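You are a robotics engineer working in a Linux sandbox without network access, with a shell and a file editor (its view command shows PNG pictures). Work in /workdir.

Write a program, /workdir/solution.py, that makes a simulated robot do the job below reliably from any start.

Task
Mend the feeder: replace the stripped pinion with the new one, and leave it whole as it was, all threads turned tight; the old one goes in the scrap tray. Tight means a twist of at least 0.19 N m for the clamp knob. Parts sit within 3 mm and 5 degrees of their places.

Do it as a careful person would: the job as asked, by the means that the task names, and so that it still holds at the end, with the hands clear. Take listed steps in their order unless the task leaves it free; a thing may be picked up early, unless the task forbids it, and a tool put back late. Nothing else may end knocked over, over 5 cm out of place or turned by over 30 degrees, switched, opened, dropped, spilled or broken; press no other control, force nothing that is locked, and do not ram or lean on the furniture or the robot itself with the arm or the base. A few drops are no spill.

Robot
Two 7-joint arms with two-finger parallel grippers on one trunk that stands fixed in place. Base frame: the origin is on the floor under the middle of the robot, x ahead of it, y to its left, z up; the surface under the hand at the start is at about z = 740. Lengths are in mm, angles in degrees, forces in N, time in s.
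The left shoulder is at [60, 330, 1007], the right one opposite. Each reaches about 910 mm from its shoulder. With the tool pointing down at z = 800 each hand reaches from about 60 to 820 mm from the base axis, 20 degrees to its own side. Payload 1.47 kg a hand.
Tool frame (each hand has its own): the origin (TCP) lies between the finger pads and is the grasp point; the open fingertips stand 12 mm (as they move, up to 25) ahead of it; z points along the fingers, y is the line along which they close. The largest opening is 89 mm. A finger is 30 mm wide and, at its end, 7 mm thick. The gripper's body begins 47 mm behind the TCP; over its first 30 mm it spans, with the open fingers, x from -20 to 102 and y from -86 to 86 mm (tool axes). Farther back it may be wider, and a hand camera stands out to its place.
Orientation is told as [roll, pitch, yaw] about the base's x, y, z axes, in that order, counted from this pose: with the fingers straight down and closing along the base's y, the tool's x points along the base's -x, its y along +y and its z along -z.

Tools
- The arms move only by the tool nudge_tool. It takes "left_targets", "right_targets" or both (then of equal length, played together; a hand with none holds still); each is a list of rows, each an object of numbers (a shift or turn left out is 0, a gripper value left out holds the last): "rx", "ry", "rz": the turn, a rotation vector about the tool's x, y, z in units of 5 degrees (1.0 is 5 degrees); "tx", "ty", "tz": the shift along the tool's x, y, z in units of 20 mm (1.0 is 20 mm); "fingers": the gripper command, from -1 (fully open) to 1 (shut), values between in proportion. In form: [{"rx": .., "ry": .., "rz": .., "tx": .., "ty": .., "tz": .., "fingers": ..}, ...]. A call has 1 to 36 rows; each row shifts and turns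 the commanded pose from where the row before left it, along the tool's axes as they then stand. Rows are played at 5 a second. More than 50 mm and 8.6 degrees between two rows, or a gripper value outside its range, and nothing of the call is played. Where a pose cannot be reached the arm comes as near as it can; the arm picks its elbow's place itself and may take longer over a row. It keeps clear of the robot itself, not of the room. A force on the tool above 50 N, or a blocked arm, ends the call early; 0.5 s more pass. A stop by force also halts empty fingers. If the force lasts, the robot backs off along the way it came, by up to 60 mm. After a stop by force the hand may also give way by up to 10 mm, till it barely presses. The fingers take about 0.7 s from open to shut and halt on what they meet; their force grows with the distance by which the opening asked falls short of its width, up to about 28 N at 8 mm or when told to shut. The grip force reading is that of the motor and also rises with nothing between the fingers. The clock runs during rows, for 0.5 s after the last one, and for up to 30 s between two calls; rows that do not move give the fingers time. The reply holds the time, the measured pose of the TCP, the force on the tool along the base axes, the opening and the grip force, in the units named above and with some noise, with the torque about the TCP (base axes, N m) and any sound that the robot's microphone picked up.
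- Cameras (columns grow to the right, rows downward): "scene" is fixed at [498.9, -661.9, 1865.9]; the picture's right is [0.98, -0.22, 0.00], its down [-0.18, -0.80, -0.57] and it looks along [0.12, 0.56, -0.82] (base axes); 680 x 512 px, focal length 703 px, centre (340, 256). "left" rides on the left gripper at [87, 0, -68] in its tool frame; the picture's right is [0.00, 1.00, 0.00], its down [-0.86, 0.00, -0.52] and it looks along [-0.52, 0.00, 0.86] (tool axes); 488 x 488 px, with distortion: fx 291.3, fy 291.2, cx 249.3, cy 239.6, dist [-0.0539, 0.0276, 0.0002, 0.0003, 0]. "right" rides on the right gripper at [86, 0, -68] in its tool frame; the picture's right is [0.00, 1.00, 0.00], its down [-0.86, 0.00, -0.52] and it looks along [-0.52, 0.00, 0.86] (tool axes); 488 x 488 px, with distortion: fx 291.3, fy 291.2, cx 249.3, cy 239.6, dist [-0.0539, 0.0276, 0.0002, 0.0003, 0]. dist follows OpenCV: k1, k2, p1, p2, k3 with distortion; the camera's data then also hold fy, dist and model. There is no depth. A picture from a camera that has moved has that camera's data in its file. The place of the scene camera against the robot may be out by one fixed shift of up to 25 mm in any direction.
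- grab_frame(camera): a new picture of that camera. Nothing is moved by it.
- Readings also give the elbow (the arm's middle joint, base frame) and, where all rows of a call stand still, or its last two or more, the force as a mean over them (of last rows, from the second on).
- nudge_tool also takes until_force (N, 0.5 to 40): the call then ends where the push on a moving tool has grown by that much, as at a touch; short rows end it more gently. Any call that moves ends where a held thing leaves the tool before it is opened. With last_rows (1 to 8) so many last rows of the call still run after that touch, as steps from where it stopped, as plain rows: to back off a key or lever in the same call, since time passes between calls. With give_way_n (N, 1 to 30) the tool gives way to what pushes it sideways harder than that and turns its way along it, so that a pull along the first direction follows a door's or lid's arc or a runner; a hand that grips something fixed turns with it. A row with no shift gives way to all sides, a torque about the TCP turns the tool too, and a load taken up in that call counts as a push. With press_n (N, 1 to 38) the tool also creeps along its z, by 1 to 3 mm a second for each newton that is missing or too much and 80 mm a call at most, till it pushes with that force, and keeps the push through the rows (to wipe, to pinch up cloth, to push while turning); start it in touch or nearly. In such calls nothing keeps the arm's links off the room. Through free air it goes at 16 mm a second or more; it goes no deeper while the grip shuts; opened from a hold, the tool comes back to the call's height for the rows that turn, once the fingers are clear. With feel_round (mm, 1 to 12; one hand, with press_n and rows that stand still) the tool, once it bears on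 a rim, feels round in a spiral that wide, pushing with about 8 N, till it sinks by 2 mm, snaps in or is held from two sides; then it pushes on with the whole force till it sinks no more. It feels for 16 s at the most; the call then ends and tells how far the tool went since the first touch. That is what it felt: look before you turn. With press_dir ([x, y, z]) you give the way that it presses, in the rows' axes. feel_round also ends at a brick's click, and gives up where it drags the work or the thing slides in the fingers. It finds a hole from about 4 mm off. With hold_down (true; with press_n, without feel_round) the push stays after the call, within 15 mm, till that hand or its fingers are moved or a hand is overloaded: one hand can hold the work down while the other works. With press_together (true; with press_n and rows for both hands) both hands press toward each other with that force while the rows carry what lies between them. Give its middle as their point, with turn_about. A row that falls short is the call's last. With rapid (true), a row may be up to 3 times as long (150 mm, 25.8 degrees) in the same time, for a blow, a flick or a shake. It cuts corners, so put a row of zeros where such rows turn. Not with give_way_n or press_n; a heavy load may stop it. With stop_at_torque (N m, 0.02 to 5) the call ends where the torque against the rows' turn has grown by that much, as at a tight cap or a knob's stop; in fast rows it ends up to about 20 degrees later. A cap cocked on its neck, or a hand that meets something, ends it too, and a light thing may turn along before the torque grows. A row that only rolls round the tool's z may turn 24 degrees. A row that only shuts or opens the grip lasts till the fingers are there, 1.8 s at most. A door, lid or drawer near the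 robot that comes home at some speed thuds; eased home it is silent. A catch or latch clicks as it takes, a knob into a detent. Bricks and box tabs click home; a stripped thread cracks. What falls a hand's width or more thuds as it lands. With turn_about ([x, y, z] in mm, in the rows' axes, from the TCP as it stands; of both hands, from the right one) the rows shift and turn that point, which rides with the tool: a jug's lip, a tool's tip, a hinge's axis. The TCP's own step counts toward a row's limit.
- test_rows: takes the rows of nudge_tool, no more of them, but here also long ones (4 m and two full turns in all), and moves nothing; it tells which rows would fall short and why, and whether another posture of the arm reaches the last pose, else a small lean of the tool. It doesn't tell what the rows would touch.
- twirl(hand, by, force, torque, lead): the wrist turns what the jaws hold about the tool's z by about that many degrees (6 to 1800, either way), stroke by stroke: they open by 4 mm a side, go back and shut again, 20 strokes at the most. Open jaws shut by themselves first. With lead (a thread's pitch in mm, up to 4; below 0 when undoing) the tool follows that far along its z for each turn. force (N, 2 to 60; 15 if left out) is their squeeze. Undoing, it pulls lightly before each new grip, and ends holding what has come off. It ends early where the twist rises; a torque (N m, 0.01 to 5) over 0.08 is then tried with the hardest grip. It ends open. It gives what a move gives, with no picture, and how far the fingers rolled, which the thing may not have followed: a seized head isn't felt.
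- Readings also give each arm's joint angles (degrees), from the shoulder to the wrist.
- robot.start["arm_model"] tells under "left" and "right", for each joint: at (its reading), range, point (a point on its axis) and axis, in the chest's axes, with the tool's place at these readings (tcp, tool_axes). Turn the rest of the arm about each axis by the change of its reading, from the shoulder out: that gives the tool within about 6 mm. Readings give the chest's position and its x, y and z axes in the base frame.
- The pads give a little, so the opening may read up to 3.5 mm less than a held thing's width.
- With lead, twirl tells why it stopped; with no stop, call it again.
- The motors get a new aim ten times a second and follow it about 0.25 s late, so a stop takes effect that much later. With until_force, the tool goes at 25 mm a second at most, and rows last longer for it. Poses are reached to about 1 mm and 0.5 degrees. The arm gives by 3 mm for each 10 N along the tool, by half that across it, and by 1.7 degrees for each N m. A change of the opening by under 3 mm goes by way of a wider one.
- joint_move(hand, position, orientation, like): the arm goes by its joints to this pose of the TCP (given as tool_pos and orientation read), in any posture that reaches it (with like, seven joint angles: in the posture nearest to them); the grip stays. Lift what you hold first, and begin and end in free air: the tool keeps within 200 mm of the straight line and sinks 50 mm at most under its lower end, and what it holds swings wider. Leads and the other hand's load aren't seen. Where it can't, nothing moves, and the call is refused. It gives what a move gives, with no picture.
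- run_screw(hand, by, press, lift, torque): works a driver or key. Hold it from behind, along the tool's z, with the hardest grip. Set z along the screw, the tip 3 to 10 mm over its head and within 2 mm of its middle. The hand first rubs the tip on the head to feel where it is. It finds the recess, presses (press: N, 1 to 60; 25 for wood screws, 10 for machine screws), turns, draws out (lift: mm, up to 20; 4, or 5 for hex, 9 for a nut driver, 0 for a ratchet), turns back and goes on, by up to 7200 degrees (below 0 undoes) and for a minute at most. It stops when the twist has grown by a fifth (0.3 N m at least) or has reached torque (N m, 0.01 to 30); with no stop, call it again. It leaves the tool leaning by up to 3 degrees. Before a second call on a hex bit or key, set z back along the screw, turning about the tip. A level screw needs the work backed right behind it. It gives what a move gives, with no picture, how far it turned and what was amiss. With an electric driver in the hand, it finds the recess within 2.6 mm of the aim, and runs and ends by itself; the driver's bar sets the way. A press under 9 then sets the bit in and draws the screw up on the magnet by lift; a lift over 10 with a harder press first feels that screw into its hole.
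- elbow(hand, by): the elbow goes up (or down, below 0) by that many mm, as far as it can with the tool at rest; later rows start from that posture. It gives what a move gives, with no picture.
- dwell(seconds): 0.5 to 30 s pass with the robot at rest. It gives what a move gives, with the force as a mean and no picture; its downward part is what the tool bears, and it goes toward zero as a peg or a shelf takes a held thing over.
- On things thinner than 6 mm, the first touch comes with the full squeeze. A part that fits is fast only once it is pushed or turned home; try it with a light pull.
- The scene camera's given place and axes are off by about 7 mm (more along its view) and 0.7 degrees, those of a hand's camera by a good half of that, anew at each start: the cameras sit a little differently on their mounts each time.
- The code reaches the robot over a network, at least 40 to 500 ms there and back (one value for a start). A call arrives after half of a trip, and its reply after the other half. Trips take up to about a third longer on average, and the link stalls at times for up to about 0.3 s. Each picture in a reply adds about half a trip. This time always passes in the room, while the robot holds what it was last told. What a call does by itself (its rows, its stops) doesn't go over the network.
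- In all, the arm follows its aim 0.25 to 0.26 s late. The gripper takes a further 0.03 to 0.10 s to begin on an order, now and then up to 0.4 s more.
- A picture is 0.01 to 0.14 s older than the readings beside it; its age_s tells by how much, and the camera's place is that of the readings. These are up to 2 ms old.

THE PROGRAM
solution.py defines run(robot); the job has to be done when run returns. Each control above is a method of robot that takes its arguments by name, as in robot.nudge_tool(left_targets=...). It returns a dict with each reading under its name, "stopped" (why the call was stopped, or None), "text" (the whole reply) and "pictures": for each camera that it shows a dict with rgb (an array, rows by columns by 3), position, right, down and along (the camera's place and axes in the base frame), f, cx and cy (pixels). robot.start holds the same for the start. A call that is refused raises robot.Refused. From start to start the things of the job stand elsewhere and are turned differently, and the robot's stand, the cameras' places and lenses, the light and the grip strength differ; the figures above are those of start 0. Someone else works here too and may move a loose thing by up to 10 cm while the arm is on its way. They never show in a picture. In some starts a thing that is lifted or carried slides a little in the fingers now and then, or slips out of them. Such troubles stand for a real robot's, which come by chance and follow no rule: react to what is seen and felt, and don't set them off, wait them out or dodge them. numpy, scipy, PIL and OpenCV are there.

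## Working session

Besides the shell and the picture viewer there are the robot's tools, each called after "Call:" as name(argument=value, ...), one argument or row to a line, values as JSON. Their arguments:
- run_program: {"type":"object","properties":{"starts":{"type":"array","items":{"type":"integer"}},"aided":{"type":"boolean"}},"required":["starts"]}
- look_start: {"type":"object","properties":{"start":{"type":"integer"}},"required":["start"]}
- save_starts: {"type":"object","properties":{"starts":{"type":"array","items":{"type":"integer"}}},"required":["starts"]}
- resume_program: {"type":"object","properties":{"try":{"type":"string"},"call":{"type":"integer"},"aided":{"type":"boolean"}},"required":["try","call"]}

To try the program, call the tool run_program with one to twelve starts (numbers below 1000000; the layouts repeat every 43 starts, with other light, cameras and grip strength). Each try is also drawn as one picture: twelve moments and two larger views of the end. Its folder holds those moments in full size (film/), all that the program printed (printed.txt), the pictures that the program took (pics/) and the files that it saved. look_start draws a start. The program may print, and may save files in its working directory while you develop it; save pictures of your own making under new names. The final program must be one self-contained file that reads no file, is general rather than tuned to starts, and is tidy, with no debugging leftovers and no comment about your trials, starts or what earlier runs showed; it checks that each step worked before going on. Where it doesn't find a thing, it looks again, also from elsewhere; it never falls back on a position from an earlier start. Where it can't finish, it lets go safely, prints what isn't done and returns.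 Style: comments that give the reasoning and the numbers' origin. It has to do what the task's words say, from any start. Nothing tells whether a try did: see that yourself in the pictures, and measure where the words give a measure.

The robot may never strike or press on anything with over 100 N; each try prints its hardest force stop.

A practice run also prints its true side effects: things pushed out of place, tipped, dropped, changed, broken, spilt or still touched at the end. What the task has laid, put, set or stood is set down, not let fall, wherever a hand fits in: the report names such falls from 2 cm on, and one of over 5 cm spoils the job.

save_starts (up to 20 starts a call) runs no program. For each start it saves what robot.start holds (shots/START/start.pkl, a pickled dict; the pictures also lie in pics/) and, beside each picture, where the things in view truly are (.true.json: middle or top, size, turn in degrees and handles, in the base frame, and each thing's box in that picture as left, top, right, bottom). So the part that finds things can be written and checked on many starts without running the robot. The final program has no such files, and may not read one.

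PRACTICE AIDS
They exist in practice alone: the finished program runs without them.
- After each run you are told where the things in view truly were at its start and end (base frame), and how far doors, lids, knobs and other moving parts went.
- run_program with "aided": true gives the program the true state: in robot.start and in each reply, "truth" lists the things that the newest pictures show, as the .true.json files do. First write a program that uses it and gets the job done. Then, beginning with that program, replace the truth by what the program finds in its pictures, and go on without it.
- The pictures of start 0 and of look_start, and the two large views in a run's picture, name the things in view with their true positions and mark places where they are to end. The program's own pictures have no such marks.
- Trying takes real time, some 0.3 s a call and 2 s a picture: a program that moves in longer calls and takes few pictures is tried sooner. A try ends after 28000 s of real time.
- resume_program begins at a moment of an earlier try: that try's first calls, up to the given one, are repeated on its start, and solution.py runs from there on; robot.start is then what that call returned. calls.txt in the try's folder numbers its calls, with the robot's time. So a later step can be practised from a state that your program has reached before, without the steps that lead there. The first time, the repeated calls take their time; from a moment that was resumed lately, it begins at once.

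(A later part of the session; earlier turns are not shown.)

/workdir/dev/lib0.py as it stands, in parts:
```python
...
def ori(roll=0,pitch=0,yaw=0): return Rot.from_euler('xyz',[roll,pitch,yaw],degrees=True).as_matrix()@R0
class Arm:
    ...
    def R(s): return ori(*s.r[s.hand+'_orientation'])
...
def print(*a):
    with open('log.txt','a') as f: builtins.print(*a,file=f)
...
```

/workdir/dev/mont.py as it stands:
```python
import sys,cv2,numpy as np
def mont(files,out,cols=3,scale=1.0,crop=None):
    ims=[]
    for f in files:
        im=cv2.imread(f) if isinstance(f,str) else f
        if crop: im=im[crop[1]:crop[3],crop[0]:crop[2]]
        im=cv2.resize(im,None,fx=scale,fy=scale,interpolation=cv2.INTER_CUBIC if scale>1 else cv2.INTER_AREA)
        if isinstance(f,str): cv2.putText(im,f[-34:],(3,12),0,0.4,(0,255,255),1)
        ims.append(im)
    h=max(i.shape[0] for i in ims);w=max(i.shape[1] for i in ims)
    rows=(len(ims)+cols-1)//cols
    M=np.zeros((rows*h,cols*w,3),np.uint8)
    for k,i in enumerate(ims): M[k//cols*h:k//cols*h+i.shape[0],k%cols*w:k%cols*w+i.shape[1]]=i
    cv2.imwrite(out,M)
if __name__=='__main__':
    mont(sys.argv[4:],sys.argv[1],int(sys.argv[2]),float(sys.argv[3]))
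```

View /workdir/dev/m1.png

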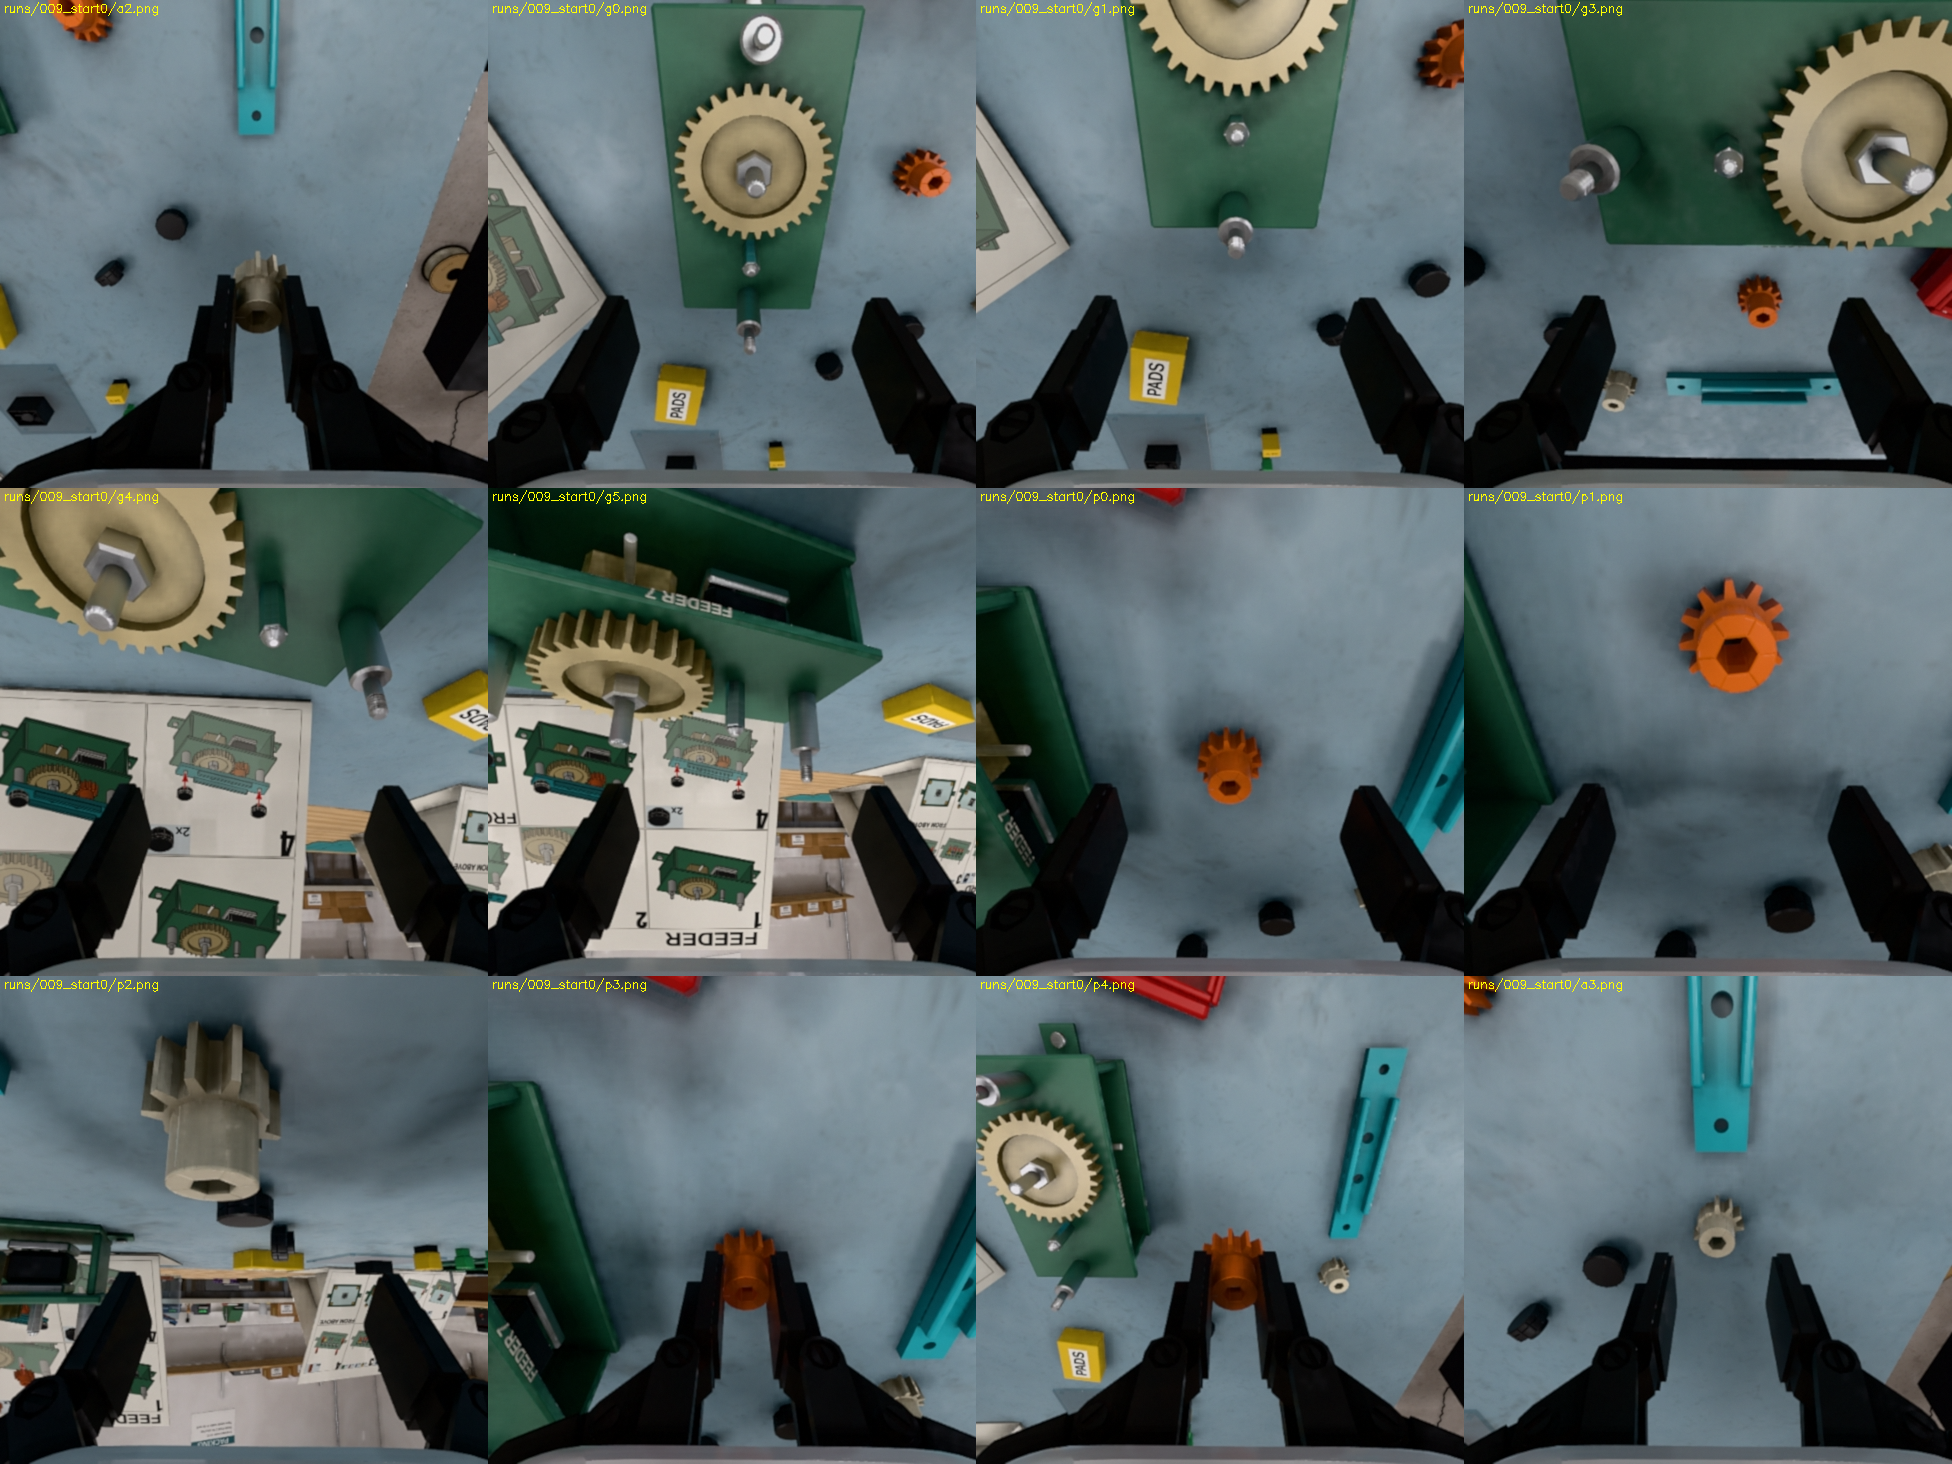

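View /workdir/runs/009_start0/film.png

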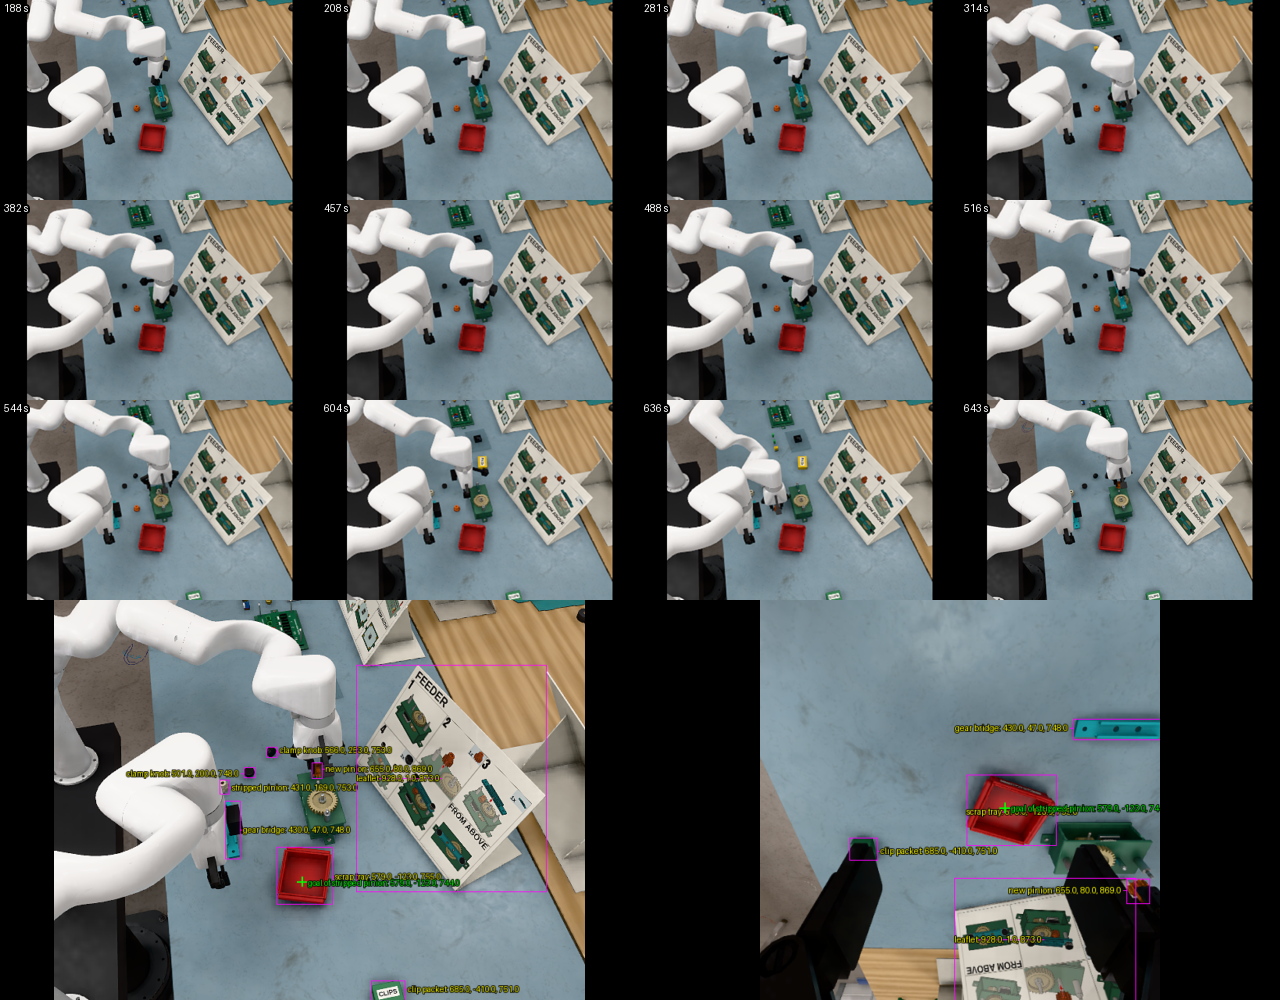

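```bash
cd /workdir; ls runs/009_start0/pics | head -20 | tr '\n' ' '; ls runs/009_start0/film; diff <(head -101 runs/008_start0/calls.txt) <(head -101 runs/009_start0/calls.txt) | head -5;  paste <(head -101 runs/008_start0/calls.txt) <(head -101 runs/009_start0/calls.txt) | grep twirl; tail -3 runs/009_start0/calls.txt
```

```text
139_left.json 139_left.png 141_left.json 141_left.png 144_left.json 144_left.png 149_left.json 149_left.png 152_left.json 152_left.png 154_left.json 154_left.png 156_left.json 156_left.png 160_left.json 160_left.png 165_left.json 165_left.png 167_left.json 167_left.png 00_188s.png
01_208s.png
02_281s.png
03_314s.png
04_382s.png
05_457s.png
06_488s.png
07_516s.png
08_544s.png
09_604s.png
10_636s.png
11_643s.png
39,101c39,101
< 39 300.2 s nudge_tool
< 40 300.4 s grab_frame
< 41 301.8 s nudge_tool
< 42 304.6 s nudge_tool
14 25.2 s twirl	14 25.2 s twirl
16 43.8 s twirl	16 43.8 s twirl
18 72.6 s twirl	18 72.6 s twirl
20 101.2 s twirl	20 101.2 s twirl
22 129.9 s twirl	22 129.9 s twirl
24 159.1 s twirl	24 159.1 s twirl
26 187.9 s twirl	26 187.9 s twirl
28 207.8 s twirl	28 207.8 s twirl
30 280.8 s twirl	30 280.8 s twirl
54 381.6 s twirl	54 382.2 s twirl
56 457.4 s twirl	56 456.8 s twirl
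58 488.7 s twirl	58 487.8 s twirl
163 640.7 s nudge_tool
164 640.9 s grab_frame
165 642.6 s nudge_tool
```

```bash
cd /workdir; cat > dev/col.py <<'E'
import pickle,json,numpy as np,cv2
def proj(p,P):
    A=np.array([p['right'],p['down'],p['along']]);q=(np.array(P)-p['position'])@A.T
    x=q[:2]/q[2];r2=x@x;d=p.get('dist',[0,0]);x=x*(1+d[0]*r2+d[1]*r2*r2)
    return x*p['f']+[p['cx'],p['cy']]
for s in range(0,43,2):
    d=pickle.load(open(f'shots/{s}/start.pkl','rb'))
    o=''
    for c in ['left','right']:
        p=d['pictures'][c];im=p['rgb']
        t=np.median(im[60:200,150:340].reshape(-1,3),0)
        g=im[60:200,150:340].astype(np.float32);nz=(g-cv2.GaussianBlur(g,(0,0),1.5)).std()
        o+=f" {c} f{p['f']:.0f} c{p['cx']:.0f},{p['cy']:.0f} k{p['dist'][0]:.3f} table {t} nz {nz:.1f}"
    print(s,o)
E
python3 dev/col.py; python3 dev/mont.py dev/m1.png 6 0.66 shots/{1,3,5,7,9,10,13,15,17,20,22,26,30,33,36,38,40,41}/pics/000_left.png
```

```text
0  left f291 c249,240 k-0.054 table [135. 154. 165.] nz 0.9 right f291 c249,240 k-0.054 table [118. 140. 148.] nz 0.8
2  left f291 c249,240 k-0.054 table [159. 175. 176.] nz 1.0 right f291 c249,240 k-0.054 table [137. 157. 158.] nz 1.3
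4  left f291 c249,240 k-0.054 table [131. 143. 144.] nz 1.2 right f291 c249,240 k-0.054 table [113. 127. 130.] nz 1.0
6  left f291 c249,240 k-0.054 table [136. 149. 147.] nz 0.9 right f291 c249,240 k-0.054 table [148. 160. 157.] nz 2.6
8  left f291 c249,240 k-0.054 table [126. 150. 167.] nz 1.3 right f291 c249,240 k-0.054 table [117. 133. 139.] nz 0.9
10  left f291 c249,240 k-0.054 table [137. 156. 160.] nz 1.0 right f291 c249,240 k-0.054 table [144. 166. 171.] nz 0.9
12  left f291 c249,240 k-0.054 table [136. 155. 160.] nz 1.0 right f291 c249,240 k-0.054 table [123.  150.5 160. ] nz 1.0
14  left f291 c249,240 k-0.054 table [146. 167. 172.] nz 0.9 right f291 c249,240 k-0.054 table [129. 147. 152.] nz 4.9
16  left f291 c249,240 k-0.054 table [142. 163. 169.] nz 1.0 right f291 c249,240 k-0.054 table [127. 144. 156.] nz 1.0
18  left f291 c249,240 k-0.054 table [131. 153. 161.] nz 1.0 right f291 c249,240 k-0.054 table [117. 136. 142.] nz 1.9
20  left f291 c249,240 k-0.054 table [126. 150. 155.] nz 1.1 right f291 c249,240 k-0.054 table [105. 129. 138.] nz 1.1
22  left f291 c249,240 k-0.054 table [127. 156. 168.] nz 1.0 right f291 c249,240 k-0.054 table [118. 141. 148.] nz 0.8
24  left f291 c249,240 k-0.054 table [150. 161. 153.] nz 1.0 right f291 c249,240 k-0.054 table [134. 158. 161.] nz 1.0
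26  left f291 c249,240 k-0.054 table [145. 163. 169.] nz 1.1 right f291 c249,240 k-0.054 table [132. 150. 156.] nz 1.3
28  left f291 c249,240 k-0.054 table [134. 159. 167.] nz 0.9 right f291 c249,240 k-0.054 table [124. 140. 142.] nz 0.9
30  left f291 c249,240 k-0.054 table [130. 152. 157.] nz 0.9 right f291 c249,240 k-0.054 table [119. 136. 136.] nz 3.3
32  left f291 c249,240 k-0.054 table [119. 144. 141.] nz 0.9 right f291 c249,240 k-0.054 table [133. 159. 166.] nz 3.3
34  left f291 c249,240 k-0.054 table [128. 139. 137.] nz 0.9 right f291 c249,240 k-0.054 table [116. 131. 132.] nz 2.6
36  left f291 c249,240 k-0.054 table [132. 149. 155.] nz 1.0 right f291 c249,240 k-0.054 table [127. 155. 165.] nz 1.0
38  left f291 c249,240 k-0.054 table [114. 133. 139.] nz 1.0 right f291 c249,240 k-0.054 table [108. 125. 132.] nz 2.1
40  left f291 c249,240 k-0.054 table [151. 172. 181.] nz 1.1 right f291 c249,240 k-0.054 table [136. 159. 171.] nz 2.9
42  left f291 c249,240 k-0.054 table [101. 122. 129.] nz 0.9 right f291 c249,240 k-0.054 table [100. 119. 125.] nz 1.7
```

View /workdir/dev/m1.png

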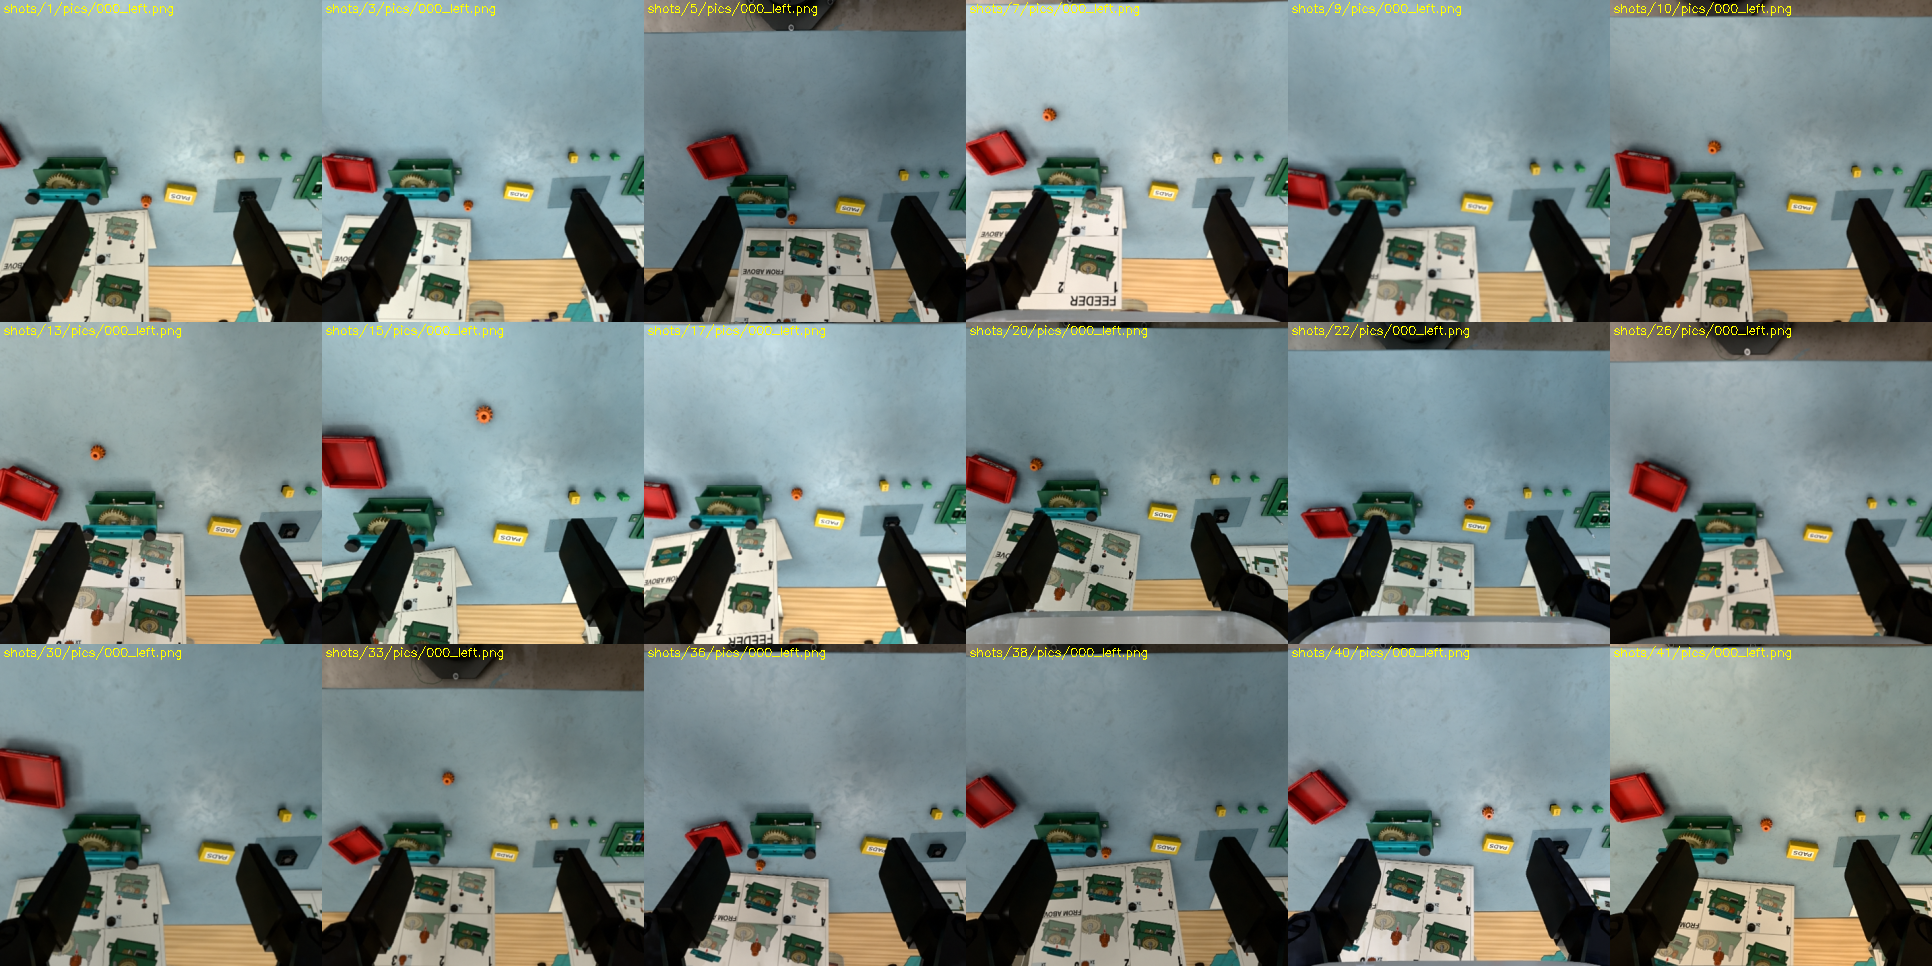

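```bash
cd /workdir; mkdir -p src; cat > dev/mnt.py <<'E'
import pickle,numpy as np,sys
sys.path.insert(0,'dev');from lib0 import ori
A=[]
for s in range(43):
    d=pickle.load(open(f'shots/{s}/start.pkl','rb'))
    for c in ['left','right']:
        p=d['pictures'][c];R=ori(*d[c+'_orientation'])
        A.append(np.r_[R.T@(p['position']-d[c+'_tool_pos']),R.T@p['along'],R.T@p['right'],p['f']])
A=np.array(A);np.set_printoptions(precision=2,suppress=True,linewidth=150);print(A.min(0),A.max(0),A.std(0),sep='\n')
E
python3 dev/mnt.py
cat > dev/rect.py <<'E'
import pickle,numpy as np,cv2,sys
from scipy.spatial.transform import Rotation as Rot
from scipy.optimize import least_squares
np.set_printoptions(precision=2,suppress=True,linewidth=150)
def load(n): return pickle.load(open('/workdir/runs/'+n+'.pkl','rb'))['pic']
def proj(p,P,m):
    A=np.array([p['right'],p['down'],p['along']]);u,_,v=np.linalg.svd(A);A=u@v
    q=((np.array(P)-p['position'])@A.T-m[:3])@Rot.from_rotvec(m[3:6],degrees=True).as_matrix()
    x=q[...,:2]/q[...,2:];r2=(x*x).sum(-1,keepdims=True);d=p['dist']
    xy=x[...,:1]*x[...,1:]
    x=x*(1+d[0]*r2+d[1]*r2*r2)+2*xy*d[2:4]+(r2+2*x*x)*d[3:1:-1]
    k=1+(m[6] if len(m)>6 else 0)
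    return x*[p['f'],p['fy']]*k+[p['cx'],p['cy']]
def rect(p,m,c,z,half,res=0.1):
    g=np.arange(-half,half,res);Y,X=np.meshgrid(-g,-g)
    uv=proj(p,np.stack([X+c[0],Y+c[1],X*0+z],-1),m).astype(np.float32)
    return cv2.remap(p['rgb'][...,::-1],uv[...,0],uv[...,1],cv2.INTER_CUBIC)
E
cat > dev/ba.py <<'E'
from rect import *
import glob,itertools
names=[f[14:-4] for f in sorted(glob.glob('/workdir/runs/009_start0/g*.pkl')+glob.glob('/workdir/runs/008_start0/g[0-5].pkl')+glob.glob('/workdir/runs/004_start0/a[0-7].pkl'))]
P=[load(n) for n in names]
sift=cv2.SIFT_create(contrastThreshold=0.02);F=[]
for p in P:
    g=cv2.cvtColor(p['rgb'],cv2.COLOR_RGB2GRAY)
    k,d=sift.detectAndCompute(g,None);F.append((np.array([a.pt for a in k])-0.25,d))
def rays(p,uv,m):
    K=np.array([[p['f']*(1+m[6]),0,p['cx']],[0,p['fy']*(1+m[6]),p['cy']],[0,0,1]])
    x=cv2.undistortPoints(uv.reshape(-1,1,2),K,p['dist']).reshape(-1,2);q=np.c_[x,np.ones(len(x))]
    A=np.array([p['right'],p['down'],p['along']]);u,_,v=np.linalg.svd(A);A=u@v
    d=q@Rot.from_rotvec(m[3:6],degrees=True).as_matrix().T@A
    return p['position']+m[:3]@A,d/np.linalg.norm(d,axis=1)[:,None]
M=[]
def res1(i,j,a,b,m):
    o1,d1=rays(P[i],a,m);o2,d2=rays(P[j],b,m);t=(o2-o1)/np.linalg.norm(o2-o1)
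    return 291*(np.cross(d1,d2)@t)/np.sqrt((np.cross(t,d1)**2).sum(1)+(np.cross(t,d2)**2).sum(1))
for i,j in itertools.combinations(range(len(P)),2):
    if np.linalg.norm(P[i]['position']-P[j]['position'])<30: continue
    mm=[a for a,b in cv2.BFMatcher().knnMatch(F[i][1],F[j][1],k=2) if a.distance<0.7*b.distance]
    if not mm: continue
    a=F[i][0][[x.queryIdx for x in mm]];b=F[j][0][[x.trainIdx for x in mm]]
    ok=(np.linalg.norm(a-b,axis=1)>8)&(abs(res1(i,j,a,b,np.zeros(7)))<12)
    if ok.sum()>3: M.append((i,j,a[ok],b[ok]))
for free in (0,1):
    f=lambda m:np.concatenate([res1(*x,np.r_[m[:6],m[6]*free]) for x in M])
    r=least_squares(f,np.zeros(7),loss='soft_l1',f_scale=0.3);r=least_squares(f,r.x,loss='cauchy',f_scale=0.3)
    print(r.x[:6],r.x[6]*100,len(r.fun),np.median(abs(r.fun)))
E
cd dev; python3 ba.py
```

```text
[ 85.5   -1.1  -68.6   -0.52  -0.     0.85  -0.     1.    -0.   291.3 ]
[ 87.6    0.9  -67.8   -0.52   0.     0.86   0.     1.     0.   291.3 ]
[0.48 0.43 0.17 0.   0.   0.   0.   0.   0.   0.  ]
[-3.7  -0.25 -2.25  0.21 -0.05 -0.54] 0.0 4387 0.1982717785673159
[-3.42 -1.61 -4.84 -0.01 -0.09 -0.53] 1.080491603999528 4387 0.21614510680281954
```

```bash
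cd /workdir/dev; cat > t1.py <<'E'
from rect import *
from mont import mont
m=np.array([-3.7,-0.25,-2.25,0.21,-0.05,-0.54])
def R(n,c,z,half):
    im=rect(load(n),m,c,z,half,half/250)
    st=5 if half<25 else 10
    for v in range(-100,101,st):
        k=int(250+v*250/half)
        for w in range(-100,101,st): cv2.circle(im,(k,int(250+w*250/half)),1,(0,255,255),-1)
    cv2.putText(im,f'{n} z{z} grid{st}',(3,14),0,0.5,(255,0,255),1)
    return im
ims=[R('009_start0/g1',(655,80),818,15),R('009_start0/g3',(655,80),818,15),R('008_start0/g1',(655,80),824,20),R('009_start0/p1',(538,52),766,20),
R('009_start0/p1',(538,52),752,20),R('009_start0/g0',(655,38),810,40),R('009_start0/g5',(655,38),810,40),R('009_start0/g0',(655,50),798,90),
R('009_start0/g2',(655,50),798,90),R('008_start0/f3',(432,49),747,90),R('008_start0/f0',(655,-16),835,15),R('004_start0/a2',(655,116),851,20)]
mont(ims,'m1.png',4)
E
python3 t1.py
```

```text
(no output)
```

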